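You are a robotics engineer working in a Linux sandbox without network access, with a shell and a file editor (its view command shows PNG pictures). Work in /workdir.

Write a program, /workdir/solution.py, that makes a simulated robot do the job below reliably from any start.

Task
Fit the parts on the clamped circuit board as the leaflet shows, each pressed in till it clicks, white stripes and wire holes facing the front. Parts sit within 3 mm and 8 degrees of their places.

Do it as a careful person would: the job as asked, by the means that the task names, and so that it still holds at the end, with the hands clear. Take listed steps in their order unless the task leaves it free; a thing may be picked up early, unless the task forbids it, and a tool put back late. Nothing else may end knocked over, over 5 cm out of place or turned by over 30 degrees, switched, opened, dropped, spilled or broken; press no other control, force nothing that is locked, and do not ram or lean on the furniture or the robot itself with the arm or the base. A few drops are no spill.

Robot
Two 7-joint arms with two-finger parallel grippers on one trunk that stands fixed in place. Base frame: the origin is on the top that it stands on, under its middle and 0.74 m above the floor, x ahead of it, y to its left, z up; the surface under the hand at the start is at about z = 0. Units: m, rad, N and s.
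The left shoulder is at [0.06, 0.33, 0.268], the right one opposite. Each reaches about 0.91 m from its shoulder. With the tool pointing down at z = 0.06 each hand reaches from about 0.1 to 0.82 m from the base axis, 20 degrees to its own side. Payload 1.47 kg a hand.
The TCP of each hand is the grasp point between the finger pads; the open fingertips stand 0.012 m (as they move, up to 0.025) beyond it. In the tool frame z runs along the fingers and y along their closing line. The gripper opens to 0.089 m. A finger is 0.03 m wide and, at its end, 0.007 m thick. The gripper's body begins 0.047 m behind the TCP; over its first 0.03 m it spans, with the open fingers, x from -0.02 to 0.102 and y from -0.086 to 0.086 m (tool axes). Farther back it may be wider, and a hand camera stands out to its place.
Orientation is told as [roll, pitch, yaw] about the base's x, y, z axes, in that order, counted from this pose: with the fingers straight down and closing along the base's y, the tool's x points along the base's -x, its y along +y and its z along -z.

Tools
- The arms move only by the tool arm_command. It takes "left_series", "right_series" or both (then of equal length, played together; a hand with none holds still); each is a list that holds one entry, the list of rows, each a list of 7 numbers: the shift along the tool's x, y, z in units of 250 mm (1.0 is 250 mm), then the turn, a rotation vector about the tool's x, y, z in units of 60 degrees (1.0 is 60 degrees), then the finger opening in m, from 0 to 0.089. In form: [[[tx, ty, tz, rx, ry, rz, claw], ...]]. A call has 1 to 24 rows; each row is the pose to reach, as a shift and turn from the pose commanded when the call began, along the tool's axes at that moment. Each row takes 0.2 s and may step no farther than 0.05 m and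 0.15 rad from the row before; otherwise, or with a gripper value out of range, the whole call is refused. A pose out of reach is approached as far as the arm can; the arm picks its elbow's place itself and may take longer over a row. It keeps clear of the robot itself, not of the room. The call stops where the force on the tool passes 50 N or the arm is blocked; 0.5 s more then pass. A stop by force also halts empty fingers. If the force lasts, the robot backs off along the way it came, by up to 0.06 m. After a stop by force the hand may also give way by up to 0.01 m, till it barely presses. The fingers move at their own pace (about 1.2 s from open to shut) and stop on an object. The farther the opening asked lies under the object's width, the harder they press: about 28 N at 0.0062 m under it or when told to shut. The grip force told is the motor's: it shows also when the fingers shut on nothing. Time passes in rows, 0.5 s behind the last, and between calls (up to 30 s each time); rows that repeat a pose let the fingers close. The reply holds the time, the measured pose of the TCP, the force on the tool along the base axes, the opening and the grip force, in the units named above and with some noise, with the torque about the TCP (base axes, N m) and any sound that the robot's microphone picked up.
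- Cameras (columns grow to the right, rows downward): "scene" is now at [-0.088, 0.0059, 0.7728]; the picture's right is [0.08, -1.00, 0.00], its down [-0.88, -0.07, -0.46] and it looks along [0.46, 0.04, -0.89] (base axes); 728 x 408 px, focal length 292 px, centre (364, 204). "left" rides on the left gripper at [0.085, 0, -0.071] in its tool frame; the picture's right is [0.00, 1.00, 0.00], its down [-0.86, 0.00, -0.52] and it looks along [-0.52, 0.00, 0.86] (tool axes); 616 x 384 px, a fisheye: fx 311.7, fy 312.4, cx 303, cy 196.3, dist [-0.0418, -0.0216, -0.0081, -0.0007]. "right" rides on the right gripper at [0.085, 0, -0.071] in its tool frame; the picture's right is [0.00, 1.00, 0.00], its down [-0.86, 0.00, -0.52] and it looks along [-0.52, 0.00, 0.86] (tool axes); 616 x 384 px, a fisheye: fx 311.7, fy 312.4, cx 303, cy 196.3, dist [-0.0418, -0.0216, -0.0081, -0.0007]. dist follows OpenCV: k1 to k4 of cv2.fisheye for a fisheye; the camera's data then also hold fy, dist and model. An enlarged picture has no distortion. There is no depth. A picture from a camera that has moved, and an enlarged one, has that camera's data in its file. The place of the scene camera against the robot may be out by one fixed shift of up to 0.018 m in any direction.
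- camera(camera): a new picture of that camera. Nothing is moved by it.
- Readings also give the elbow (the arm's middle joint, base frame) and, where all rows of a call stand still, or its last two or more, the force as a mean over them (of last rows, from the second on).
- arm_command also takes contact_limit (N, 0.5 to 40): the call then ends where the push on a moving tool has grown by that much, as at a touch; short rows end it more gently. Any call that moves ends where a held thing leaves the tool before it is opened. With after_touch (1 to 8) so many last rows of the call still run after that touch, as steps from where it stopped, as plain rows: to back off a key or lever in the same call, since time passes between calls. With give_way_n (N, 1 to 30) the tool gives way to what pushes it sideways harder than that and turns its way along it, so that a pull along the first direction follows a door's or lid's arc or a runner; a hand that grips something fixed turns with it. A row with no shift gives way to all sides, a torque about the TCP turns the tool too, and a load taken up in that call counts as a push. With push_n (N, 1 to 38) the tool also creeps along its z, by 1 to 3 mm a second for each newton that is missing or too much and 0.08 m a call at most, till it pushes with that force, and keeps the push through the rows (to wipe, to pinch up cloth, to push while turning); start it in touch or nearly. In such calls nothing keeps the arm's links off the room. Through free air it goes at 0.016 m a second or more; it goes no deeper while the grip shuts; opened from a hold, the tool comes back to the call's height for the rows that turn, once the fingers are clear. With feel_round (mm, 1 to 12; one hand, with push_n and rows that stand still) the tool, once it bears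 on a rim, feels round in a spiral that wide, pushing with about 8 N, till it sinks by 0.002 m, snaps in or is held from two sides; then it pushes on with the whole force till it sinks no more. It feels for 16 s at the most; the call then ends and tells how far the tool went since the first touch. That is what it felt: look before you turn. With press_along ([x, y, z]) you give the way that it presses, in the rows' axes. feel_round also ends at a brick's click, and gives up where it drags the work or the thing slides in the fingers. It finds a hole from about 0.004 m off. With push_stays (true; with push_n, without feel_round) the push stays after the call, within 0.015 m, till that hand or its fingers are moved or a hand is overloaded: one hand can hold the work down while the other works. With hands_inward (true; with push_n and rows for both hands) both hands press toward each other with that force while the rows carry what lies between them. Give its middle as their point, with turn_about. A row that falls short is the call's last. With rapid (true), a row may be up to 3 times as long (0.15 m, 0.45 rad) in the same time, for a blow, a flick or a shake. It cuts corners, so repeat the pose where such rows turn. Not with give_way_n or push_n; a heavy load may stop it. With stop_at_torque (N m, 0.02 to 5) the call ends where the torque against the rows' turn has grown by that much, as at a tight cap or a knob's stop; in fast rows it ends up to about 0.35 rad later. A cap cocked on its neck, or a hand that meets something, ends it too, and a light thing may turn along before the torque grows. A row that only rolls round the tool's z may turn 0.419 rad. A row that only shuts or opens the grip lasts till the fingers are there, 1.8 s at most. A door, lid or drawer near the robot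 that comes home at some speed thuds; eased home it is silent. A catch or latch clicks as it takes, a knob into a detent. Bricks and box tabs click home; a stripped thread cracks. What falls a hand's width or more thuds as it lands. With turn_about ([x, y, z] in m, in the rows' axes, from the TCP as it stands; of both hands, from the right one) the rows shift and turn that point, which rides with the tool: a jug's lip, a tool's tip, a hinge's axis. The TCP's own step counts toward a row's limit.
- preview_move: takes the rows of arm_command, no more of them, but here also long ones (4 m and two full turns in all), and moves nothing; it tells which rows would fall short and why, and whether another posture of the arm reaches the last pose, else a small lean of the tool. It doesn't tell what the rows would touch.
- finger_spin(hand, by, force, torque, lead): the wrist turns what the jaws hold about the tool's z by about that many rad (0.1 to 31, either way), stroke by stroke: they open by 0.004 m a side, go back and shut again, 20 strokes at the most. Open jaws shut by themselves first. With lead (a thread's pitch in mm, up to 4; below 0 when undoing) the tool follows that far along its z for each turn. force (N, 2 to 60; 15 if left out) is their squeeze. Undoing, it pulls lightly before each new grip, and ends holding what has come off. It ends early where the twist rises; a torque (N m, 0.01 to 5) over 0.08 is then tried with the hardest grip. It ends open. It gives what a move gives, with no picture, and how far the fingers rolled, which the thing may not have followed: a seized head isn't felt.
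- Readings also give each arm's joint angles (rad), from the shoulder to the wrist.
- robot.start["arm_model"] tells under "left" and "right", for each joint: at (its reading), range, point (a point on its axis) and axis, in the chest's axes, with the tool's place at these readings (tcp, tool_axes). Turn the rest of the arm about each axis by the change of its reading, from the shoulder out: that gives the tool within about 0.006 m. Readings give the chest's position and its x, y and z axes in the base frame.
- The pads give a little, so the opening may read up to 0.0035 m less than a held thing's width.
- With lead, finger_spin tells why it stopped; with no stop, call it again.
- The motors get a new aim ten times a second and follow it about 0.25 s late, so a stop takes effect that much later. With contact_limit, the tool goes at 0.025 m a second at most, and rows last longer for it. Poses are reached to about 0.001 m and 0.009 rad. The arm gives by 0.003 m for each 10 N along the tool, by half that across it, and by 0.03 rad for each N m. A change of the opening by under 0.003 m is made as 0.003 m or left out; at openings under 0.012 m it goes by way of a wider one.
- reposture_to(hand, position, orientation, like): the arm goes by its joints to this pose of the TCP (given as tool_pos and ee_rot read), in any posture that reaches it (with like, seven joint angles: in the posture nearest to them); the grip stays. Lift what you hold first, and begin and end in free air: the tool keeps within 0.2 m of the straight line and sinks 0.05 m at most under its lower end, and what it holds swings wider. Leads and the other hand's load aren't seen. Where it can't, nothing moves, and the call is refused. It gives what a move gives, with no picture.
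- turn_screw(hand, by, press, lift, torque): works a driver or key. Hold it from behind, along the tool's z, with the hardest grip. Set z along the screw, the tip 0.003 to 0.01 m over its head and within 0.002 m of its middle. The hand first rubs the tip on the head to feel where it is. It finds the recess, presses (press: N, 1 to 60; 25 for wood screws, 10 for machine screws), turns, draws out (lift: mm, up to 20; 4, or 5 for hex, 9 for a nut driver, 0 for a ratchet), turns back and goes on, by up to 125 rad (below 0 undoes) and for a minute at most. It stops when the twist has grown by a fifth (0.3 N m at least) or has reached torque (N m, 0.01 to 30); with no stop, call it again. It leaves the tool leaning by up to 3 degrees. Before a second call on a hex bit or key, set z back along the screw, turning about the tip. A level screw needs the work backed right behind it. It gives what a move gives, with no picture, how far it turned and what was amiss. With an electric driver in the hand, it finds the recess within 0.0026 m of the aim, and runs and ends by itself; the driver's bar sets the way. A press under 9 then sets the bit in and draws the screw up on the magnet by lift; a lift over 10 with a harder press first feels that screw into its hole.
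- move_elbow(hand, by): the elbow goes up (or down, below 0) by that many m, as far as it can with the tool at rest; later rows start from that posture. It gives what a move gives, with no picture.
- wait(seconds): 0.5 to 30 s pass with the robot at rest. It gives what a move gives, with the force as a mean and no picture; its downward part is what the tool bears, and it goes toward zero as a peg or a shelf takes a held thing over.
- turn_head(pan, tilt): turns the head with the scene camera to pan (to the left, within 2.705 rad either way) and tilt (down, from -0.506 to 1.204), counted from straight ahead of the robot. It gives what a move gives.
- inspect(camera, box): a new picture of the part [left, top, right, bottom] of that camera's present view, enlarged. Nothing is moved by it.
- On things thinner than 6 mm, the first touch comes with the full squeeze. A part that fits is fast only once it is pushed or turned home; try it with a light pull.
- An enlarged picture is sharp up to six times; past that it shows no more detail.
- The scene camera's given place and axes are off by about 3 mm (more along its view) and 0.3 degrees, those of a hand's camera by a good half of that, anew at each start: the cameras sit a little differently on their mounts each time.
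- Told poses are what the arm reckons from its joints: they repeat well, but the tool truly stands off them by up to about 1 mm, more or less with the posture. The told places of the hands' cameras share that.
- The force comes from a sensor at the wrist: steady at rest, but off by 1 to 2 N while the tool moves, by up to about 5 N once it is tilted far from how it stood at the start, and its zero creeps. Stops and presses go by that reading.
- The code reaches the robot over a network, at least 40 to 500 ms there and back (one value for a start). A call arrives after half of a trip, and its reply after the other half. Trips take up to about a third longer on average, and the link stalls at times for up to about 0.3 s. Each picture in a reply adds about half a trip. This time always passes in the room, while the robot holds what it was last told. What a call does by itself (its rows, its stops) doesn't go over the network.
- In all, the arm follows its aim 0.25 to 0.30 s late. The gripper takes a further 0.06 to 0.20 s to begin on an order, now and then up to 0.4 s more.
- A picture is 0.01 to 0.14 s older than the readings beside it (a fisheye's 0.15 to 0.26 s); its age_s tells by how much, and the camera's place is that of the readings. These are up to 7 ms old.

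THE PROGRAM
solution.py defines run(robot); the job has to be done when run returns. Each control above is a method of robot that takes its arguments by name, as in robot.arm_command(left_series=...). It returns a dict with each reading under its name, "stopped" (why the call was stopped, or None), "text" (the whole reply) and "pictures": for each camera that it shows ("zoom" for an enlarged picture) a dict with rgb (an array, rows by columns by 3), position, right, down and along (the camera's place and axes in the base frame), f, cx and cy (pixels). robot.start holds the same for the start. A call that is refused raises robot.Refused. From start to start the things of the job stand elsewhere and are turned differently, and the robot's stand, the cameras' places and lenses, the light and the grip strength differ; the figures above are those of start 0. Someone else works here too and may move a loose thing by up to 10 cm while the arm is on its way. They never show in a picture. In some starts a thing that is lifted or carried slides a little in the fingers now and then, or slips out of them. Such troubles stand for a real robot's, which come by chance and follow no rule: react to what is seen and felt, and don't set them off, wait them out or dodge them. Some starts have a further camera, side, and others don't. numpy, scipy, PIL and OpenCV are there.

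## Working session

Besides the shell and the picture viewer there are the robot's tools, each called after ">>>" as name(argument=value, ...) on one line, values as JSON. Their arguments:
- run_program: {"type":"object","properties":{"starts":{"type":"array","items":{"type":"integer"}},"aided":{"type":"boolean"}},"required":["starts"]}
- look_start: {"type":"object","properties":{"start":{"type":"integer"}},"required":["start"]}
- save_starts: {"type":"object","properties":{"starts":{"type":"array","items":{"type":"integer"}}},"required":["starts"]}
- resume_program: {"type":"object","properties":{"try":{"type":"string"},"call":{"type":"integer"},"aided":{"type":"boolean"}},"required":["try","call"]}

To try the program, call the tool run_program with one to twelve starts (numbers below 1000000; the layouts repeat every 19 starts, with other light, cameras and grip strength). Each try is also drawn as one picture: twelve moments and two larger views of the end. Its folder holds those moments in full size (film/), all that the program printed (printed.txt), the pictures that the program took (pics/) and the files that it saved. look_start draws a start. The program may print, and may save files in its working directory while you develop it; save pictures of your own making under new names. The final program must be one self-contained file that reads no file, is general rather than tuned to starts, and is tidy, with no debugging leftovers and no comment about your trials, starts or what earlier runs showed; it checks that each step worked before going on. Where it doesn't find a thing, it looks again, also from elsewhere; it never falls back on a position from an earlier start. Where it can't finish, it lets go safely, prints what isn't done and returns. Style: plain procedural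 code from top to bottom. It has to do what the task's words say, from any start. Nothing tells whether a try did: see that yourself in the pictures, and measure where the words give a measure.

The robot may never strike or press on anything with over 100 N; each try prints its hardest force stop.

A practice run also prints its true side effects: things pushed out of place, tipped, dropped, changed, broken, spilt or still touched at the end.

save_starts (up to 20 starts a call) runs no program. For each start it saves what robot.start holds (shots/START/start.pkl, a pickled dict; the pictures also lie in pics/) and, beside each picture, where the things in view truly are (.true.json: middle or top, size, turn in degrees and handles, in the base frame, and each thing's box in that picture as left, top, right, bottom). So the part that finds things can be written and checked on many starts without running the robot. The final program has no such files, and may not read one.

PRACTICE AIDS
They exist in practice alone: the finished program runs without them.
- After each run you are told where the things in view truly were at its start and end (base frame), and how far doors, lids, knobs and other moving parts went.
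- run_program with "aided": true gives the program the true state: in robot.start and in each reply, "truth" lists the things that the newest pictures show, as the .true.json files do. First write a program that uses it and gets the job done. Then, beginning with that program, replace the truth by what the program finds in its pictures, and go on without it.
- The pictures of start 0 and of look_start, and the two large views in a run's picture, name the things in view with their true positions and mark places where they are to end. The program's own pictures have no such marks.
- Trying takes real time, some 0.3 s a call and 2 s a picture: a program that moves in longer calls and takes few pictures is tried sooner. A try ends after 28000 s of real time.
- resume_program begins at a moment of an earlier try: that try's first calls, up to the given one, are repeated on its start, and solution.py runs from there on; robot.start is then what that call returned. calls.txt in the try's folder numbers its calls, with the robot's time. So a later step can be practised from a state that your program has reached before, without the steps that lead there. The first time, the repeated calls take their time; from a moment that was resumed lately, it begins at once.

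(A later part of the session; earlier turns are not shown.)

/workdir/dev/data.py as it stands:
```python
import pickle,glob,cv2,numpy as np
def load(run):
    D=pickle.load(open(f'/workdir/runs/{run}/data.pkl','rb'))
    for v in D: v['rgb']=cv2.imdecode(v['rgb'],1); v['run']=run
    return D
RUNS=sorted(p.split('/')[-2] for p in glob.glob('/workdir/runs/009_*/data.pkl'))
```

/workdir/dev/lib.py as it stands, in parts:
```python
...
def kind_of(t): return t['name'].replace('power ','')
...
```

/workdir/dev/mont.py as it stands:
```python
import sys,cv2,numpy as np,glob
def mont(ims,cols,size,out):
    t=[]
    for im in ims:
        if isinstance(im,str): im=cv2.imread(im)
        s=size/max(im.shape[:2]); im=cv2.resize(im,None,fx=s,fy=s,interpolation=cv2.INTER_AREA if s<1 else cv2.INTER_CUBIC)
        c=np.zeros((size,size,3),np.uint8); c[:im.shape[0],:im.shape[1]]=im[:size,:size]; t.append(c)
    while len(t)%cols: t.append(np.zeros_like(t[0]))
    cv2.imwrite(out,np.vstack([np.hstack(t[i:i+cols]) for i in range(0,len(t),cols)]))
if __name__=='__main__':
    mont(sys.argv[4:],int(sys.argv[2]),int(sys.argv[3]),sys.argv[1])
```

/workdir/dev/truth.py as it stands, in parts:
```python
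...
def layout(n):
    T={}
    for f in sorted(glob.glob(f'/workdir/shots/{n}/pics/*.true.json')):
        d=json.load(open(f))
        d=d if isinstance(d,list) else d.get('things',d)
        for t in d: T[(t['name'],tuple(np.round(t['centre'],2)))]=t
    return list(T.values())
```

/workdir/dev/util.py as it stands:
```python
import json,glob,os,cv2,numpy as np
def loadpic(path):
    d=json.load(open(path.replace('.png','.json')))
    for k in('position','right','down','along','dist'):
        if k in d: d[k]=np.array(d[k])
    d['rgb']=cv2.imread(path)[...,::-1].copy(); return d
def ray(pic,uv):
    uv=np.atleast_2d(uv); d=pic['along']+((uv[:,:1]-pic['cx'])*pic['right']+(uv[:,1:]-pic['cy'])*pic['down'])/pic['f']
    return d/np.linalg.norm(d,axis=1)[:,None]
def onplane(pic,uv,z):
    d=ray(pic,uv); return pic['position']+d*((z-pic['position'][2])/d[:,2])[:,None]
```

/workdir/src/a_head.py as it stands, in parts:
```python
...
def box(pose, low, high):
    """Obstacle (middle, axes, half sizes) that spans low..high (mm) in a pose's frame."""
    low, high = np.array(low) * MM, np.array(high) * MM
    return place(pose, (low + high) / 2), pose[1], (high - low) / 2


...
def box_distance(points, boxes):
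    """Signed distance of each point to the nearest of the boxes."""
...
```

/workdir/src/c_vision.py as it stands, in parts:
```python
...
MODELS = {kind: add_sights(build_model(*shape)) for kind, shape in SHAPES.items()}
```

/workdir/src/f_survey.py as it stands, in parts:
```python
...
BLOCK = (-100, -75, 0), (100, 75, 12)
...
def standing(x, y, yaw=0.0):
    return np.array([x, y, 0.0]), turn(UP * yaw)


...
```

```bash
cd /workdir && cat src/f_survey.py && cat dev/guard.py dev/exp2.py dev/lib.py
```

```text
# ---------------------------------------------------------------- surveying the table

TABLE = box((np.zeros(3), np.eye(3)), (-2000, -2000, -100), (2000, 2000, 0))
FIXTURE = [((-149, -70, 0), (149, 70, 9)), ((-115, -59, 0), (115, 59, 24)), ((-130, -49, 0), (130, 49, 24)),
           ((-130, -26, 0), (-111, 26, 28)), ((111, -26, 0), (130, 26, 28))]
BLOCK = (-100, -75, 0), (100, 75, 12)
CARTON = (-75, -110, 0), (75, 110, 120)
BIN = (-85, -60, 0), (85, 60, 75)
LEAFLET_LEAN = turn([0, 0.47, 0])
MAP_PITCH = 2.0
MAP_POSE = np.array([0.37, 0.0, 0.012]), np.eye(3)
MAP_HALF = np.array([380, 760])
LOOKOUTS = [(0.2, 0.55, 0.0), (0.45, 0.42, 0.0), (0.3, 0.1, np.pi)]


def standing(x, y, yaw=0.0):
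    return np.array([x, y, 0.0]), turn(UP * yaw)


def fit_outline(maps, corners, guesses):
    """The pose on the table at which a convex shape covers the most weight in (view, weights) pairs."""
    def gain(spot):
        total = 0.0
        for view, weights in maps:
            mask = np.zeros(weights.shape, np.uint8)
            pixels = np.clip(project(view, place(standing(*spot), corners)), -1e4, 1e4)
            cv2.fillConvexPoly(mask, cv2.convexHull(np.round(16 * pixels).astype(np.int32)), 1, shift=4)
            total += weights[mask > 0].sum()
        return total

    best, spot = max((gain(guess), guess) for guess in guesses)
    for step in (0.016, 0.008, 0.004, 0.002, 0.001):
        moves = step * np.vstack([np.diag([1, 1, 6]), -np.diag([1, 1, 6])])
        while (trial := max((gain(spot + move), tuple(spot + move)) for move in moves))[0] > best:
            best, spot = trial
    return standing(*spot), best


def grid_of(xs, ys, step=0.04):
    return list(itertools.product(np.arange(*xs, step), np.arange(*ys, step), [0.0]))


def find_furniture(view):
    """The board's rough pose, and boxes for the leaflet, the carton and the bin, from the scene camera."""
    seen = colours(view)
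    (middle, _), _ = fit_outline([(view, seen["green"] - 0.3)], corners_of((-58, -115, 24), (58, 115, 24)),
                                 grid_of((0.15, 0.55), (-0.4, 0.4)))
    behind = middle[0] + 0.1, middle[0] + 0.45
    nearness = np.linspace(0, 1, len(seen["mat"]))[:, None]
    white = seen["plain"] * ramp(seen["light"], 0.1, 0.4)
    leaflet, _ = fit_outline([(view, (white - 1.5 * seen["mat"]) * nearness)],
                             corners_of((0, -210, 0), (0, 210, 297)) @ LEAFLET_LEAN.T, grid_of(behind, (-0.4, 0.4)))
    boxes = [box((leaflet[0], leaflet[1] @ LEAFLET_LEAN), (-12, -216, -15), (130, 216, 302))]
    for colour, (low, high) in (("brown", CARTON), ("red", BIN)):
        pose, gain = fit_outline([(view, seen[colour] - 0.15 - 0.5 * seen["mat"])], corners_of(low, high),
                                 grid_of(behind, (-0.8, 0.8)))
        if gain > 100:
            boxes.append(box(pose, np.subtract(low, 6), np.add(high, 6)))
    return (middle + UP * BOARD_TOP, turn(-UP * np.pi / 2)), boxes


def fixture_boxes(board):
    return [box(shifted(board, -UP * board[0][2]), low, high) for low, high in FIXTURE]


def fitted_boxes(cell):
    return [part["box"] for part in cell["fitted"]]


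def floor_under(cell, point):
    """Height of the table, the fixture or the block under a point."""
    column = point * (1, 1, 0) + np.outer(np.arange(25) * MM, UP)
    return column[box_distance(column, [TABLE] + cell["low"]) < 0.5 * MM, 2].max()


def find_blocks(views, board):
    """Boxes for the two pink kitting blocks, one on each side of the board."""
    maps = [(view, view["colours"]["pink"] - view["colours"]["mat"]) for view in views]
    boxes = []
    for side in (1, -1):
        x, y = board[0][0], board[0][1] + 0.3 * side
        near = [(view, weights) for view, weights in maps if in_picture(view, project(view, [x, y, 0]), -100)]
        pose, gain = fit_outline(near, corners_of(*BLOCK), grid_of((x - 0.1, x + 0.11), (y - 0.1, y + 0.11), 0.05))
        if gain > 1000:
            boxes.append(box(pose, *BLOCK))
    return boxes


def robot_balls(cell):
    """Rows of (x, y, z, radius) that cover the whole robot as it stands."""
    arms = [body_balls(cell, hand, joints_of(cell, hand)) for hand in HANDS]
    return np.vstack([np.column_stack([middles[0], radii]) for middles, radii in arms] + [trunk_balls(cell)])


def map_points():
    x, y = np.meshgrid(*(np.arange(-half, half + 1, MAP_PITCH) for half in MAP_HALF))
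    return place(MAP_POSE, np.stack([x, y, 0 * x], -1) * MM)


def table_map(cell, view):
    """Layers over the map of the table: how well this view shows each place, and what it shows there."""
    points = map_points()
    pixels = project(view, points)
    ahead, below = (points - view["at"]) @ view["axes"][:, 2], (points - view["at"]) @ view["axes"][:, 1]
    clear = in_picture(view, pixels) & (ahead > 0) & (below < 0.5 * ahead)
    rays = unit(points[clear] - view["at"])
    leaflet, *containers = cell["tall"]
    free = ~meets_boxes(view["at"], points[clear], [leaflet] + grown(containers, 0.012) + grown(fitted_boxes(cell), 0.004))
    free &= ~meets_balls(view["at"], points[clear], view["robot"])
    fixture = np.zeros_like(clear)
    fixture[clear] = meets_boxes(view["at"], points[clear], grown(fixture_boxes(cell["board"]), 0.003))
    weight = np.zeros(clear.shape, np.float32)
    weight[clear] = free * rays[:, 2] ** 16
    seen = {name: sample(layer.astype(np.float32), pixels) for name, layer in view["colours"].items()}
    vivid = np.maximum(seen["orange"] + seen["yellow"], seen["blue"])
    odd = np.where(fixture, vivid, np.maximum(1 - seen["mat"] - seen["rosy"], vivid))
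    layers = [1 + 0 * odd, odd, seen["mat"], seen["orange"], seen["yellow"], seen["blue"], seen["light"]]
    return np.array(layers) * weight


def fixture_changes(cell, view):
    """Over the map of the table: where the scene camera shows something on the fixture that was not there at first."""
    points = map_points() + 0.018 * UP
    first, pixels = cell["bare fixture"], project(view, points)
    near = box_distance(points * (1, 1, 0), fixture_boxes(cell["board"])[:1]) < 0.015
    near[near] = ~meets_boxes(view["at"], points[near], grown(fitted_boxes(cell), 0.005))
    change = sample(shades(view, 1.5), pixels) - sample(shades(first, 1.5), project(first, points))
    return near * ramp(np.linalg.norm(change - np.median(change[near], 0), axis=2), 0.15, 0.35)


def find_spots(cell, views, changes):
    """The places where something lies on the table, each with a box round it and its looks."""
    weight, *layers = sum(table_map(cell, view) for view in views)
    odd, mat, *looks = np.array(layers) / (weight + 1e-4)
    table = np.zeros(odd.shape, np.uint8)
    patches = cv2.morphologyEx((mat > 0.6).astype(np.uint8), cv2.MORPH_OPEN, np.ones((15, 15), np.uint8))
    cv2.fillConvexPoly(table, cv2.convexHull(cv2.findNonZero(patches)), 1)
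    for hand in HANDS:
        table[np.linalg.norm((map_points() - cell["arm"][hand]["points"][0])[..., :2], axis=2) < 0.078] = 0
    odd = np.maximum(odd * cv2.erode(table, np.ones((7, 7), np.uint8)), changes)
    solid = cv2.morphologyEx((odd > 0.55).astype(np.uint8), cv2.MORPH_OPEN, np.ones((3, 3), np.uint8))
    heat = cv2.GaussianBlur(odd * solid, (0, 0), 3.5)
    rows, columns = np.nonzero(solid)
    cells = np.column_stack([columns, rows]) * MAP_PITCH - MAP_HALF
    heat, spots = heat[rows, columns], []
    while len(heat) and heat.max() > 0.15:
        away = np.linalg.norm(cells - cells[heat.argmax()], axis=1)
        own = (away < 24) & (heat > 0)
        middle, sides, angle = cv2.minAreaRect(cells[own].astype(np.float32))
        pose = standing(*(MAP_POSE[0][:2] + np.array(middle) * MM), np.radians(angle))
        half, floor = np.array(sides) / 2 + 1, floor_under(cell, pose[0])
        spots.append({"point": pose[0] + UP * (floor + 0.012), "kind": None, "strength": heat.max(), "tried": set(),
                      "box": box(pose, (*-half, 0), (*half, floor / MM + min(36, min(sides) + 10))),
                      "looks": [np.sqrt(own.sum()) * MAP_PITCH] + [layer[rows[own], columns[own]].mean() for layer in looks]})
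        heat[away < 27] = 0
    debug("map", odd, weight, spots)
    return spots


def look_round(cell):
    """Pictures of the whole table from both hands; each round takes them from other places."""
    turns = cell["rounds"]
    cell["rounds"] += 1
    aside = 0.05 * min(turns, 1) * np.array([np.cos(2.4 * turns), np.sin(2.4 * turns), 0])
    views = []
    for hand in HANDS:
        set_fingers(cell, hand, OPEN)
        for x, y, heading in LOOKOUTS:
            point = np.array([x, y * SIDE[hand], 0]) + aside
            if any(go_to(cell, hand, [aim_pose(point, heading + change, 0.35, 0.42)]) for change in (0, 0.6, -0.6, 1.2, -1.2)):
                views.append(dict(look(cell, hand, point, 0.4), robot=robot_balls(cell)))
    return views


def view_scene(cell):
    """With both arms parked: the scene camera's picture, and an enlarged one of the fixture. Renews the furniture."""
    for hand in HANDS:
        park(cell, hand)
    rest(cell)
    picture = cell["robot"].camera(camera="scene")["pictures"]["scene"]
    whole = as_view(picture, picture["position"] + cell["scene error"], None)
    board, cell["tall"] = find_furniture(whole)
    return board, as_view(enlarged(cell, "scene", project(whole, board[0]), 0.21 * whole["f"]), whole["at"], None)


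def survey(cell, views, changes):
    """Renew the places of the blocks and of the loose things; a thing that has stayed in its place stays known."""
    for view in views:
        view["colours"] = colours(view)
    cell["blocks"] = find_blocks(views, cell["board"])
    cell["low"] = fixture_boxes(cell["board"]) + cell["blocks"]
    earlier, cell["loose"] = cell["loose"], []
    for spot in find_spots(cell, views, changes):
        same = [thing for thing in earlier if np.linalg.norm((thing["point"] - spot["point"])[:2]) < 0.014]
        if not same:
            cell["loose"].append(dict(spot, fresh=bool(earlier)))
        elif same[0]["kind"] is None:
            cell["loose"].append(dict(spot, tried=same[0]["tried"]))
        elif not any(thing is same[0] for thing in cell["loose"]):
            cell["loose"].append(same[0])


def survey_again(cell):
    fixture = view_scene(cell)[1]
    survey(cell, look_round(cell), fixture_changes(cell, fixture))
    cell["stale"] = False


def measure_board(cell):
    """The board's pose from its solder rings, or None."""
    for heading, hand in itertools.product((np.pi, 2.2, -2.2), HANDS[::-1]):
        if go_to(cell, hand, [aim_pose(cell["board"][0], heading, 0.2, 0.24)]):
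            view, board = look(cell, hand, cell["board"][0], 0.13), cell["board"]
            for reach, yaws in ((40, np.radians(np.arange(-6, 6.1, 0.5))), (3, (0,))):
                board, count = fit_board(view, board, *find_rings(view, board, HOLES, reach, yaws), (0, 0, 0.3, 0))
            debug("board", board[0], count)
            if count >= 12:
                return board
    return None


def learn_cell(cell):
    """Find the furniture, the board and the loose things, and calibrate the cameras; False without a board."""
    note(cell, cell["robot"].turn_head(pan=0.0, tilt=1.1))
    cell["board"], fixture = view_scene(cell)
    views = look_round(cell)
    for hand in HANDS:
        own = [view for view in views if view["camera"] == hand]
        if own:
            cell["mat"][hand], cell["mount"][hand] = np.median([view["mat"] for view in own], 0), find_mount(own)
        for view in own:
            view.update(at=place(view["tool"], cell["mount"][hand]), mat=mat_tone(view["rgb"], cell["mat"][hand]))
    board = measure_board(cell)
    if board is None:
        return False
    error = (board[0] - cell["board"][0]) * (1, 1, 0)
    cell["tall"] = [(middle + error, axes, half) for middle, axes, half in cell["tall"]]
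    cell["board"], cell["scene error"], cell["bare fixture"] = board, error, dict(fixture, at=fixture["at"] + error)
    survey(cell, views, 0)
    debug("cell", {h: ((m - CAMERA_AT) / MM).round(1) for h, m in cell["mount"].items()}, error / MM, [(m - a[:, 0] * (h[0] - .012)) for m, a, h in cell["tall"][:1]])
    return True


class _Abort(BaseException):
    pass
class _Proxy:
    def __init__(self, robot, limit):
        self.r, self.start, self.Refused, self.n, self.t0, self.limit = robot, robot.start, robot.Refused, 0, time.time(), limit
    def __getattr__(self, name):
        def call(**k):
            if time.time() - self.t0 > self.limit: raise _Abort('wall time')
            self.n += 1; _CALL[0] = self.n
            try: r = getattr(self.r, name)(**k)
            except self.Refused as e:
                with open('trace.txt', 'a') as f: print(self.n, name, 'REFUSED', e, file=f)
                raise
            hands = [h for h in HANDS if k.get('hand') == h or h + '_series' in k] or HANDS
            s = f"{self.n} w{time.time() - self.t0:.0f} t{r.get('time_s')} {name} "
            for a, b in k.items():
                if a.endswith('_series'): s += f"{a[0]}{len(b[0])}x{(np.array(b[0][-1]) * ([250] * 3 + [60] * 3 + [1000])).round(1).tolist()} "
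                elif a not in ('position', 'orientation', 'like', 'box', 'hand'): s += f'{a}={b} '
            for h in hands:
                if h + '_tool_pos' in r:
                    s += f"| {h[0]} p{(np.array(r[h + '_tool_pos']) * 1000).round(1).tolist()} F{r[h + '_contact_force']} w{r[h + '_width'] * 1000:.1f} g{r[h + '_grasp_force']} "
            if r.get('stopped'): s += 'STOP ' + r['stopped'][:110]
            if r.get('heard'): s += f" HEARD {r['heard']}"
            with open('trace.txt', 'a') as f: print(s, file=f)
            return r
        return call
_CALL = [0]
_run = run
def run(robot):
    try:
        if RESUME and robot.start['time_s'] > 1:
            import pickle
            cell = pickle.load(open(RESUME, 'rb')); cell['robot'] = _Proxy(robot, WALL_LIMIT); cell.setdefault('blocks', cell['low'][5:]); note(cell, robot.start); print(fit_parts(cell))
        else: _run(_Proxy(robot, WALL_LIMIT))
    except _Abort as e: print('ABORTED', e)

def run(robot):
    robot = _Proxy(robot, 1500)
    cell = new_cell(robot); learn_cell(cell)
    for index in (4, 9, 2, 3, 5, 10, 7):
        debug("=====", index, cell)
        fit_part(cell, index)
    for hand in HANDS: park(cell, hand)
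import sys,time,pickle,glob
sys.path.insert(0,'/workdir/dev')
for _f in sorted(glob.glob('/workdir/src/[a-y]*.py')): exec(compile(open(_f).read(),_f,'exec'))
from data import *
from mont import mont
np.set_printoptions(precision=3,suppress=True,linewidth=200)
def debug(*a,**k): pass
def kind_of(t): return t['name'].replace('power ','')
def overlay(v,model,pose,crop=None,zoom=1,text=None,col=(0,255,0)):
    im=np.clip((v['rgb'][...,::-1]/255.)**0.8*255,0,255).astype(np.uint8)
    im=cv2.resize(im,None,fx=zoom,fy=zoom,interpolation=cv2.INTER_CUBIC)
    p,d,w=visible_edges(model,place(invert(pose),v['at']))
    for q in project(v,place(pose,p)): cv2.circle(im,tuple((((q+.5)*zoom-.5)*16).astype(int).tolist()),16,col,-1,cv2.LINE_AA,4)
    if crop:
        c=project(v,place(pose,model['middle']))*zoom; h=int(crop*MM*v['f']/np.linalg.norm(pose[0]-v['at'])*zoom)
        im=cv2.getRectSubPix(im,(2*h,2*h),(float(round(c[0])),float(round(c[1]))))
    if text: cv2.putText(im,text,(4,int(im.shape[0]*.09)),0,im.shape[0]/400,(0,255,255),max(1,im.shape[0]//200))
    return im
def groups(runs=None):
    G={}
    for r in runs or RUNS:
        for v in load(r):
            if v['tag']=='part': G.setdefault((r,v['truth']['name'],tuple(v['truth']['centre'])),[]).append(v)
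    return list(G.values())
from util import loadpic
def picview(path):
    p=loadpic(path); v=as_view({'mount':{'x':np.zeros(3)}},'x',p); v['path']=path; return v
def dload(run,n):
    f=glob.glob(f'/workdir/runs/{run}/d{n:03d}_*.pkl')[0]; d=pickle.load(open(f,'rb'))
    for v in d['views']: v['rgb']=cv2.imdecode(v['rgb'],1)
    return d
def C(run,n):
    cell = pickle.load(open(f'/workdir/runs/{run}/cell{n}.pkl', 'rb')); cell["failed"] = {hand: [] for hand in HANDS}; cell['shyness']=0; cell.setdefault('blocks',cell['low'][5:]); return cell
```

```bash
cd /workdir && cat dev/fake.py && cat dev/truth.py | head -40 && ls shots | tr '\n' ' ' && cat lg && cat dev/dbg.py
```

```text
# kinematic dry run of the planning layer over the 19 layouts
from lib import *
from truth import layout
import lib, collections
G=lib.__dict__
START=pickle.load(open('/workdir/shots/0/start.pkl','rb'))
BOARDS=[(.38,0),(.38,.15),(.38,-.15),(.28,-.05),(.38,.15),(.28,.1),(.33,0),(.38,-.05),(.38,-.05),(.38,-.05),(.33,.05),(.38,-.15),(.38,.15),(.33,.05),(.38,-.15),(.38,.05),(.33,0),(.38,.1),(.38,-.05)]
class Fake:
    class Refused(Exception): pass
    def __init__(s,n):
        s.start=START; s.arm={h:read_arm(START,h) for h in HANDS}; s.q={h:PARK.copy() for h in HANDS}; s.w=dict.fromkeys(HANDS,OPEN); s.t=0; s.n=0; s.gw=0.02; s.short=[]
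    def reply(s):
        s.n+=1; r={'time_s':s.t,'stopped':None,'heard':'snap'}
        for h in HANDS:
            p,R,_,_=forward(s.arm[h],s.q[h])
            r.update({h+'_tool_pos':p[0],h+'_ee_rot':Rotation.from_matrix(R[0]@TOOL_DOWN).as_euler('xyz'),h+'_joint angles':s.q[h].copy(),h+'_width':s.w[h],h+'_grasp_force':0,h+'_contact_force':[0,0,0],h+'_moment':[0,0,0]})
        return r
    def wait(s,seconds): s.t+=1; return s.reply()
    def reposture_to(s,hand,position,orientation,like):
        s.t+=1+np.abs(s.q[hand]-like).max(); s.q[hand]=np.array(like); return s.reply()
    def arm_command(s,**k):
        for h in HANDS:
            if h+'_series' in k:
                rows=k[h+'_series'][0]; p,R,_,_=forward(s.arm[h],s.q[h]); s.t+=.6+.2*len(rows)
                for row in rows:
                    row=np.array(row); q,ok=inverse(s.arm[h],(p[0]+R[0]@row[:3]*.25,R[0]@turn(row[3:6]*np.pi/3)),s.q[h],easing=0); s.q[h]=q[0]
                if not ok[0]: s.short.append(h)
                if 'push_n' in k: s.q[h]=inverse(s.arm[h],(p[0]-.008*UP,R[0]),s.q[h],easing=0)[0][0]
                if row[6]>0: s.w[h]=row[6]
                elif np.abs(row[:6]).max()==0 and 'push_n' not in k: s.w[h]=s.gw
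        return s.reply()
def lying(kind,xy,rng,yaw=None):
    m=MODELS[kind]
    rolls=[rng.uniform(0,6.28)] if m['round'] else [0,np.pi] if kind!='output terminal' else [0,np.pi,np.pi/2]
    R=turn(UP*(rng.uniform(0,6.28) if yaw is None else yaw))@turn([np.pi/2,0,0])@turn(UP*rng.choice(rolls))
    if kind=='transformer' and rng.random()<.5: R=turn(UP*rng.uniform(0,6.28))
    p=np.array([*xy,0])-R@m['middle']; p[2]=-(m['corners']@R[2]).min()
    return p,R
EV=collections.Counter(); LOG=[]
def dbg(tag,*a):
    if tag in('no path','no way','put down'): EV[tag]+=1; LOG.append((tag,a))
    if tag=='plan': EV['plan '+(a[1]['role'] if a[1] else 'NONE')]+=1; LOG.append((a[0],a[1] and (a[1]['role'],a[1]['hand'],a[1]['tips'])))
G['debug']=dbg
G['look']=lambda cell,hand,point,radius:{'tool':tool_pose(cell,hand)}
G['look_in_hand']=lambda cell,hand,also=None:True
G['best_fit']=lambda model,poses,*a:(99,poses[0])
G['find_rings']=lambda *a:(0,0)
G['fit_board']=lambda view,board,*a:(board,9)
_grip=G['grip']
def grip_(cell,hand,kind,pose,width):
    cell['robot'].gw=width; return _grip(cell,hand,kind,pose,width)
G['grip']=grip_
def find_(cell,kind):
    th=[t for t in cell['loose'] if t['kind']==kind]
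    if not th: print('NOPLACE',LOG); raise SystemExit
    th=th[0]
    R=th['pose'][1]
    if abs(R[2,2])<.95:
        ax=np.cross(UP,R[:,2]); R=turn(unit(ax)*np.arcsin(R[2,2]))@R
    p=th['point']-R@MODELS[kind]['middle']; p[2]=-(MODELS[kind]['corners']@R[2]).min()+floor_under(cell,th['point'])
    th.update(as_thing(kind,(p,R)))
    if not two_views(cell,th['point'],.05): EV['NOVIEW']+=1; LOG.append(('NOVIEW',th['point']))
    return th
G['find_part']=find_
def why(cell,kind):
    th=[t for t in cell['loose'] if t['kind']==kind][0]; pickle.dump(({k:v for k,v in cell.items() if k not in('robot',)},th),open(f'/tmp/fail_{EV["FAIL"]}_{sys.argv[2][6:8]}.pkl','wb'))
    return th['point'],[len(grasp_options(cell,th,r)) for r in ('foot','anyhow')]
def trial(n,seed):
    rng=np.random.default_rng(seed*100+n); L=layout(n); robot=Fake(n); cell=new_cell(robot); note(cell,robot.reply())
    get=lambda s:[t for t in L if s in t['name']]
    bx,by=BOARDS[n]
    cell['board']=np.array([bx,by,.024]),turn(-UP*np.pi/2)
    lf=get('leaflet')[0]; R=turn(UP*np.radians(lf['yaw']+90)); foot=np.array([*lf['centre'][:2],0])-R[:,0]*.09
    cell['tall']=[box((foot,R@LEAFLET_LEAN),(-12,-216,-15),(130,216,302)),box(standing(bx+.33,by-.5,np.pi/2),np.subtract(CARTON[0],6),np.add(CARTON[1],6)),box(standing(bx+.325,by+.52,np.pi/2),np.subtract(BIN[0],6),np.add(BIN[1],6))]
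    cell['tall'][1]=box(standing(bx+.33,by-.5),np.subtract(CARTON[0],6),np.add(CARTON[1],6))
    cell['blocks']=[box(standing(*t['centre'][:2],np.radians(t['yaw']+90)),*BLOCK) for t in get('kitting')]; cell['low']=fixture_boxes(cell['board'])+cell['blocks']
    for t in L:
        k=kind_of(t)
        if k in MODELS and not any(np.linalg.norm(o['point'][:2]-t['centre'][:2])<.02 for o in cell['loose']):
            for i in range(400):
                xy=np.array(t['centre'][:2])+rng.normal(0,i*5e-5,2); pose=shifted(lying(k,xy,rng),UP*floor_under(cell,np.array([*xy,0])))
                if box_distance(place(pose,np.vstack([MODELS[k]['corners'],MODELS[k]['edges'][::5,:3]])),cell['low']).min()>-1e-4: break
            cell['loose'].append(as_thing(k,pose))
    LOG.clear(); t0=time.process_time()
    for i in range(11):
        del LOG[:]
        if not any(t['kind']==PLACES[i][0] for t in cell['loose']): print('  absent',PLACES[i][0]); cell['fitted'].append(as_thing(PLACES[i][0],seat_on(cell['board'],i))); continue
        if not fit_part(cell,i): print('  FAIL',n,seed,PLACES[i][0],LOG[:3],why(cell,PLACES[i][0])); EV['FAIL']+=1; cell['fitted'].append(as_thing(PLACES[i][0],seat_on(cell['board'],i))); cell['holds']=dict.fromkeys(HANDS); cell['loose'].remove if 0 else forget(cell,[t for t in cell['loose'] if t['kind']==PLACES[i][0]][0])
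        elif len(LOG)>3 or any(l[0] in('NOVIEW','no path') for l in LOG) or len(LOG)>1 and LOG[0][1][0]!='anyhow': print('  ',n,seed,LOG[:6])
    if not all(park(cell,h) for h in HANDS): print('  NO PARK')
    print(n,(round(bx,2),round(by,2)),'calls',robot.n,'t',round(robot.t),'short',robot.short,'cpu',round(time.process_time()-t0),flush=True)
if __name__=='__main__':
    seed=int(sys.argv[1])
    for n in eval(sys.argv[2]): trial(n,seed)
    print(dict(EV))
import json,glob,numpy as np
def layout(n):
    T={}
    for f in sorted(glob.glob(f'/workdir/shots/{n}/pics/*.true.json')):
        d=json.load(open(f))
        d=d if isinstance(d,list) else d.get('things',d)
        for t in d: T[(t['name'],tuple(np.round(t['centre'],2)))]=t
    return list(T.values())
0 1 10 11 12 13 14 15 16 17 18 2 3 4 5 6 7 8 9 #!/bin/bash
# usage: lg run [grep -v pattern]
grep -v "${2:-settle\|fits}\|^    \[" /workdir/runs/$1/log.txt | sed 's/np.float64//g; s/array//g; s/stopped in row \([0-9]*\) ([a-z]* hand): the force on the tool changed by as much as was asked; the commanded pose now lies on the row.s line, as far along as the tool got/LIM\1/; s/\([0-9]\.[0-9][0-9][0-9]\)[0-9]*/\1/g; s/  */ /g'| cut -c1-220


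import os, time
np.set_printoptions(precision=3, suppress=True, linewidth=250)
_N = [0]
def _ov(v, model, pose, text, start=None):
    im = np.clip((v['rgb'][..., ::-1] / 255.) ** 0.8 * 255, 0, 255).astype(np.uint8)
    for ps, col in ((start, (0, 0, 255)), (pose, (0, 255, 0))):
        if ps is None: continue
        p, d, w = visible_edges(model, place(invert(ps), v['at']))
        for q in project(v, place(ps, p))[::2]: cv2.circle(im, tuple((q * 16).astype(int).tolist()), 14, col, -1, cv2.LINE_AA, 4)
    cv2.putText(im, text, (4, 30), 0, 0.9, (0, 255, 255), 2)
    return im
def _save(tag, ims, views, **k):
    _N[0] += 1
    cv2.imwrite(f'd{_N[0]:03d}_{tag}.jpg', np.hstack(ims))
    import pickle
    pickle.dump(dict(k, views=[{a: (cv2.imencode('.png', b)[1] if a == 'rgb' else b) for a, b in v.items() if isinstance(a, str) and a not in ('paints', 'colours')} for v in views]), open(f'd{_N[0]:03d}_{tag}.pkl', 'wb'))
    return f'd{_N[0]:03d}'
def debug(tag, *a):
    if tag == 'swing' and not a[-1]: return
    if tag == 'map':
        odd, wt, spots = a; _N[0] += 1
        im = (np.dstack([odd, odd, np.maximum(odd, (wt < 1e-3) * .4)]).clip(0, 1) * 255).astype(np.uint8)
        cv2.imwrite(f'd{_N[0]:03d}_map.jpg', np.ascontiguousarray(im.transpose(1, 0, 2)[::-1, ::-1]))
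        a = [f'd{_N[0]:03d}'] + [f"\n    {s['point'][:2]} {s['strength']:.2f} {np.array(s['looks']).round(2)}" for s in spots]
    elif tag == '=====':
        import pickle
        index, cell = a
        pickle.dump({k: v for k, v in cell.items() if k != 'robot'}, open(f'cell{index}.pkl', 'wb'))
        a = [index, PLACES[index][0], 't', cell['reading']['time_s'], 'wall', round(time.time() - cell['robot'].t0)]
        if index >= STOP_AT: raise _Abort('stop at part')
    elif tag == 'examine':
        wanted, middle, (score, pose, kind), views = a
        n = _save('examine', [_ov(v, MODELS[kind or wanted], pose, f'{kind} {score:.0f}') for v in views], views, wanted=wanted, point=middle, kind=kind, pose=pose) if views else 'NOVIEW'
        a = [n, wanted, middle, '->', kind, round(max(score, -99))] + ([place(pose, MODELS[kind]['middle']), 'tilt', round(np.degrees(np.arccos(pose[1][2, 2])))] if kind else [])
    elif tag in ('last look', 'in hand', 'standing'):
        model, start, pose, score, v = a; kind = [k for k in MODELS if MODELS[k] is model][0]
        n = _save(tag.replace(' ', ''), [_ov(v, model, pose, f'{tag} {np.round(score)}', start)], [v], kind=kind, start=start, pose=pose)
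        R = v['tool'][1] if tag == 'in hand' else np.eye(3)
        a = [n, v['camera'], np.round(score), ((place(pose, model['middle']) - place(start, model['middle'])) @ R / MM).round(1), np.degrees(turn_between(start[1], pose[1]) @ R).round(1)]
    with open('log.txt', 'a') as f: print(_CALL[0], tag, *a, file=f)
```

```bash
cd /workdir && sed -n 1,100p src/b_models.py
```

```text
# ---------------------------------------------------------------- shapes of the parts
# A part's frame (mm): the origin is the middle of its underside, z is up and its front faces -y.

def block(paint, low, high, bevel=0.0):
    """A convex solid (paint, corner points): a box with bevelled edges."""
    middle, half = (np.array(high) + low) / 2, (np.array(high) - low) / 2
    return paint, np.array([middle + sign * (half - bevel + bevel * axis)
                            for sign in itertools.product((-1, 1), repeat=3) for axis in np.eye(3)])


def barrel(paint, profile, x=0.0, y=0.0, angles=np.arange(0, 360, 11.25)):
    """A convex solid of revolution about z, from its (radius, height) profile."""
    angles = np.radians(angles)
    return paint, np.array([(x + r * np.sin(a), y - r * np.cos(a), z) for r, z in profile for a in angles])


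def lettering(top, inked, blank):
    """Strips (from x, to x) of a part's top that are printed on, and strips that are not."""
    return [block(paint, (a, -2, top - 1), (b, 2, top + 0.15))
            for paint, strips in (("ink", inked), ("blank", blank)) for a, b in strips]


def terminal(paint, length, screws):
    solids = [block(paint, (-length / 2, -7, 0), (length / 2, 7, 17), 0.8)]
    for x in screws:
        solids += [barrel("any", ((2.8, 16), (2.8, 17.3)), x, angles=np.arange(0, 360, 30)),
                   block("hole", (x - 2.6, -7.3, 3), (x + 2.6, -6, 10))]
    return solids


def can(paint, radius, height):
    return [barrel(paint, ((radius - 0.8, 0), (radius, 0.8), (radius, height - 0.8), (radius - 0.8, height))),
            barrel("any", ((radius - 2, height - 1), (radius - 2, height + 0.3))),
            barrel("white", ((radius + 0.1, 1), (radius + 0.1, height - 0.7), (radius - 0.7, height + 0.1),
                             (radius - 2.2, height + 0.1)), angles=np.linspace(-33, 33, 7))]


def choke():
    ring = [barrel("coil", ((12, -6.3), (12.5, -5.8), (12.5, 5.8), (12, 6.3))),
            barrel("any", ((5.6, -6.5), (5.6, 6.5)), angles=np.arange(0, 360, 30))]
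    return ([block("black", (-14, -10, 0), (14, 10, 4), 0.7)]
            + [(paint, points[:, [0, 2, 1]] + (0, 0, 15.8)) for paint, points in ring])


def cooler():
    return ([block("metal", (-17, -3, 0), (17, 0, 30), 0.4), block("black", (-8.5, -8, 2), (8.5, -2, 20))]
            + [block("metal", (x - 0.7, -1, 0), (x + 0.7, 8, 30)) for x in np.linspace(-16.4, 16.4, 7)])


def transformer():
    return [block("black", (-19, -16, 0), (19, 16, 2.6), 0.8), block("black", (-19, -7, 2), (19, 7, 28), 1),
            block("yellow", (-13, -15, 6), (13, 15, 24), 1.5), block("white", (-15, -5, 27), (15, 5, 28.2)),
            *lettering(28.2, [(3.5, 6)], [(-6, -3.5)])]


def dimmer():
    return [block("white", (-11, -7.5, 0), (11, 7.5, 18), 0.55), *lettering(18, [(-1.3, 0.1), (6.7, 8)], [(-6, -4)])]


def film():
    return [block("yellow", (-13, -6, 0), (13, 6, 20), 0.6), *lettering(20, [(0.4, 1.6)], [(-2.7, -0.9)])]


SHAPES = {
    "mains terminal": (terminal("orange", 26, (-8, 0, 8)), ((-8, 0), (8, 0))),
    "output terminal": (terminal("grey", 18, (-4, 4)), ((-4, 0), (4, 0))),
    "dimming module": (dimmer(), ((-7, -3), (7, -3), (0, 3.5))),
    "film capacitor": (film(), ((-9, 0), (9, 0))),
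    "output capacitor": (can("blue", 8, 25), ((-3.75, 0), (3.75, 0))),
    "ring choke": (choke(), ((-9, -5), (9, -5), (-9, 5), (9, 5))),
    "transistor cooler": (cooler(), ((-12, 3), (12, 3), (0, -4))),
    "transformer": (transformer(), ((-12, -11), (12, -11), (-6, 11), (6, 11))),
    "bulk capacitor": (can("black", 11, 35), ((-5, 0), (5, 0))),
}
# How far up from its underside (mm) the fingers reach that hold a part by its foot.
FOOT = {"mains terminal": 6.5, "output terminal": 6.5, "dimming module": 7, "film capacitor": 8, "output capacitor": 10,
        "ring choke": 7, "transistor cooler": 12, "transformer": 11, "bulk capacitor": 15}
PLACES = [("mains terminal", -92, -34), ("output terminal", 96, -34), ("dimming module", -46, -30),
          ("film capacitor", -92, 28), ("output capacitor", 96, 40), ("output capacitor", 96, 4),
          ("ring choke", -46, 28), ("transistor cooler", 47, -34), ("transformer", 47, 26),
          ("bulk capacitor", -2, 30), ("bulk capacitor", -2, -28)]
HOLES = np.array([(x + dx, y + dy, 0) for kind, x, y in PLACES for dx, dy in SHAPES[kind][1]]) * MM
BOARD_TOP = 0.024
PIN_LENGTH = 6.0
PAINTS = ["orange", "yellow", "blue", "coil", "black", "grey", "white", "metal", "pin", "hole", "ink", "blank", "any"]
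EDGE_WEIGHTS = {"pin": 1.8, "metal": 0.4, "coil": 0.5, "hole": 1.5, "ink": 0.0, "blank": 0.0}


def sample_solid(paint, points):
    """Samples along the edges and over the faces of a convex solid, and its bounding planes."""
    hull = ConvexHull(points * MM)
    normals, edges, faces = hull.equations[:, :3], [], []
    random = np.random.default_rng(0)
    for face, (corners, neighbours) in enumerate(zip(hull.points[hull.simplices], hull.neighbors)):
        for k, other in enumerate(neighbours):
            if other > face and normals[face] @ normals[other] < 0.9999:
                a, b = np.delete(corners, k, 0)
                length = np.linalg.norm(b - a) / MM
```

```bash
cd /workdir && for s in 54 51; do echo "## $s"; ls runs/033_start$s/*.pkl | grep cell | tr '\n' ' '; echo; ./lg 033_start$s | grep -v "close in\|slipped\|skewed\|rolled\|aim" | tail -14; done
```

```text
## 54
runs/033_start54/cell0.pkl runs/033_start54/cell1.pkl runs/033_start54/cell2.pkl runs/033_start54/cell3.pkl runs/033_start54/cell4.pkl 
316 examine d032 output capacitor [ 0.3 -0.36 0.007] -> output capacitor 64 [ 0.3 -0.36 0.008] tilt 90
316 plan output capacitor None
322 examine d033 output capacitor [ 0.3 -0.36 0.008] -> output capacitor 65 [ 0.3 -0.36 0.008] tilt 91
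322 plan output capacitor None
328 examine d034 output capacitor [ 0.3 -0.36 0.008] -> output capacitor 62 [ 0.3 -0.36 0.007] tilt 90
328 plan output capacitor None
334 examine d035 output capacitor [ 0.3 -0.36 0.007] -> output capacitor 64 [ 0.3 -0.36 0.007] tilt 90
334 plan output capacitor None
340 examine d036 output capacitor [ 0.3 -0.36 0.007] -> output capacitor 69 [ 0.3 -0.36 0.007] tilt 90
340 plan output capacitor None
346 closing mains terminal 48 [-0.266 0.149 0.154]
346 closing dimming module 51 [-0.315 0.103 0.132]
346 closing film capacitor 48 [-0.817 0.236 -0.014]
352 closing output terminal 32 [-1.151 0.051 0.19 ]
## 51
runs/033_start51/cell0.pkl runs/033_start51/cell1.pkl runs/033_start51/cell2.pkl runs/033_start51/cell3.pkl runs/033_start51/cell4.pkl runs/033_start51/cell5.pkl runs/033_start51/cell6.pkl runs/033_start51/cell7.pkl runs/033_start51/cell8.pkl 
587 examine d065 transformer [ 0.16 -0.337 0.015] -> transformer 147 [ 0.161 -0.337 0.017] tilt 1
587 plan transformer {'merit': (0.919), 'tips': ([ 0.165, -0.34 , 0.021]), 'width': (0.030), 'opening': (0.044), 'role': 'anyhow', 'hand': 'right', 'stuck': False}
591 last look d066 right 172.0 [-0.2 0.3 -0. ] [ 0.1 -0. 0.1]
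601 examine d067 transformer [ 0.161 -0.337 0.017] -> transformer 144 [ 0.161 -0.337 0.018] tilt 1
601 plan transformer {'merit': (1.084), 'tips': ([ 0.155, -0.33 , 0.028]), 'width': (0.030), 'opening': (0.044), 'role': 'anyhow', 'hand': 'right', 'stuck': False}
605 last look d068 right 176.0 [-0. 0.2 -0. ] [ 0. -0.1 0.1]
616 closing mains terminal 49 [ 0.193 -0.105 0.229]
616 closing dimming module 50 [ 0.33 -0.118 0.305]
616 closing film capacitor 49 [-0.054 -0.363 0.182]
616 closing ring choke 21 [-0.215 -0.042 -0.2 ]
622 closing output terminal 17 [-0.734 -0.134 0.245]
622 closing output capacitor 39 [-0.034 0.162 -0.12 ]
622 closing output capacitor 29 [0.314 0.078 0.11 ]
622 closing transistor cooler 40 [-0.078 -0.197 -0.078]
```

```bash
cd /workdir && python dev/mont.py pics/m.png 1 1200 runs/033_start54/d036_examine.jpg runs/033_start51/d067_examine.jpg 2>&1 | tail -1; cat > dev/t1.py <<'E'
from lib import *
from truth import layout
for n in range(19):
    L=layout(n); parts=[t for t in L if kind_of(t) in MODELS]
    blocks=[box(standing(*t['centre'][:2],np.radians(t['yaw']+90)),*BLOCK) for t in L if 'kitting' in t['name']]
    s=''
    for t in parts:
        c=np.array(t['centre']); d=min(np.hypot(c[0]-.06,c[1]-y) for y in (.33,-.33)); b=box_distance(np.array([c[0],c[1],.006]),blocks); m=np.hypot(c[0]+.02,c[1])
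        if d<.15: s+=f" {kind_of(t)}{c[:2].round(2)}col{d*1000:.0f}"
        if m<.16: s+=f" {kind_of(t)}{c[:2].round(2)}mast{m*1000:.0f}"
        if -.015<b<.02: s+=f" {kind_of(t)}:wall{b*1000:.0f}z{c[2]*1000:.0f}"
    print(n,len(parts),s)
E
export OMP_NUM_THREADS=1 OPENBLAS_NUM_THREADS=1; cd dev && python t1.py
```

```text
0 11 
1 11  mains terminal[0.18 0.31]col124 output capacitor:wall13z8
2 11  output capacitor:wall18z8
3 11  bulk capacitor[ 0.12 -0.07]mast156
4 10 
5 11  mains terminal[0.13 0.23]col124 film capacitor[ 0.05 -0.22]col110
6 11  ring choke:wall11z15 output capacitor:wall18z8
7 11  ring choke[0.15 0.26]col120 dimming module[ 0.16 -0.23]col146 bulk capacitor:wall-6z27
8 11  dimming module[ 0.14 -0.22]col142 bulk capacitor:wall19z14
9 11  bulk capacitor[0.08 0.23]col105 output capacitor:wall12z8
10 11  ring choke:wall17z12 output terminal[ 0.08 -0.24]col97
11 11  film capacitor:wall3z20
12 11  mains terminal[0.17 0.23]col147 ring choke[0.19 0.37]col136
13 11  transformer[ 0.16 -0.34]col102 output capacitor:wall19z8
14 11  dimming module:wall9z12
15 11  transistor cooler:wall15z11 output capacitor:wall14z8
16 11  ring choke[0.08 0.21]col122 output capacitor:wall11z8 output capacitor:wall10z8 output terminal[ 0.19 -0.41]col150
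17 11  bulk capacitor:wall20z14
18 11  dimming module[ 0.1  -0.19]col146
```

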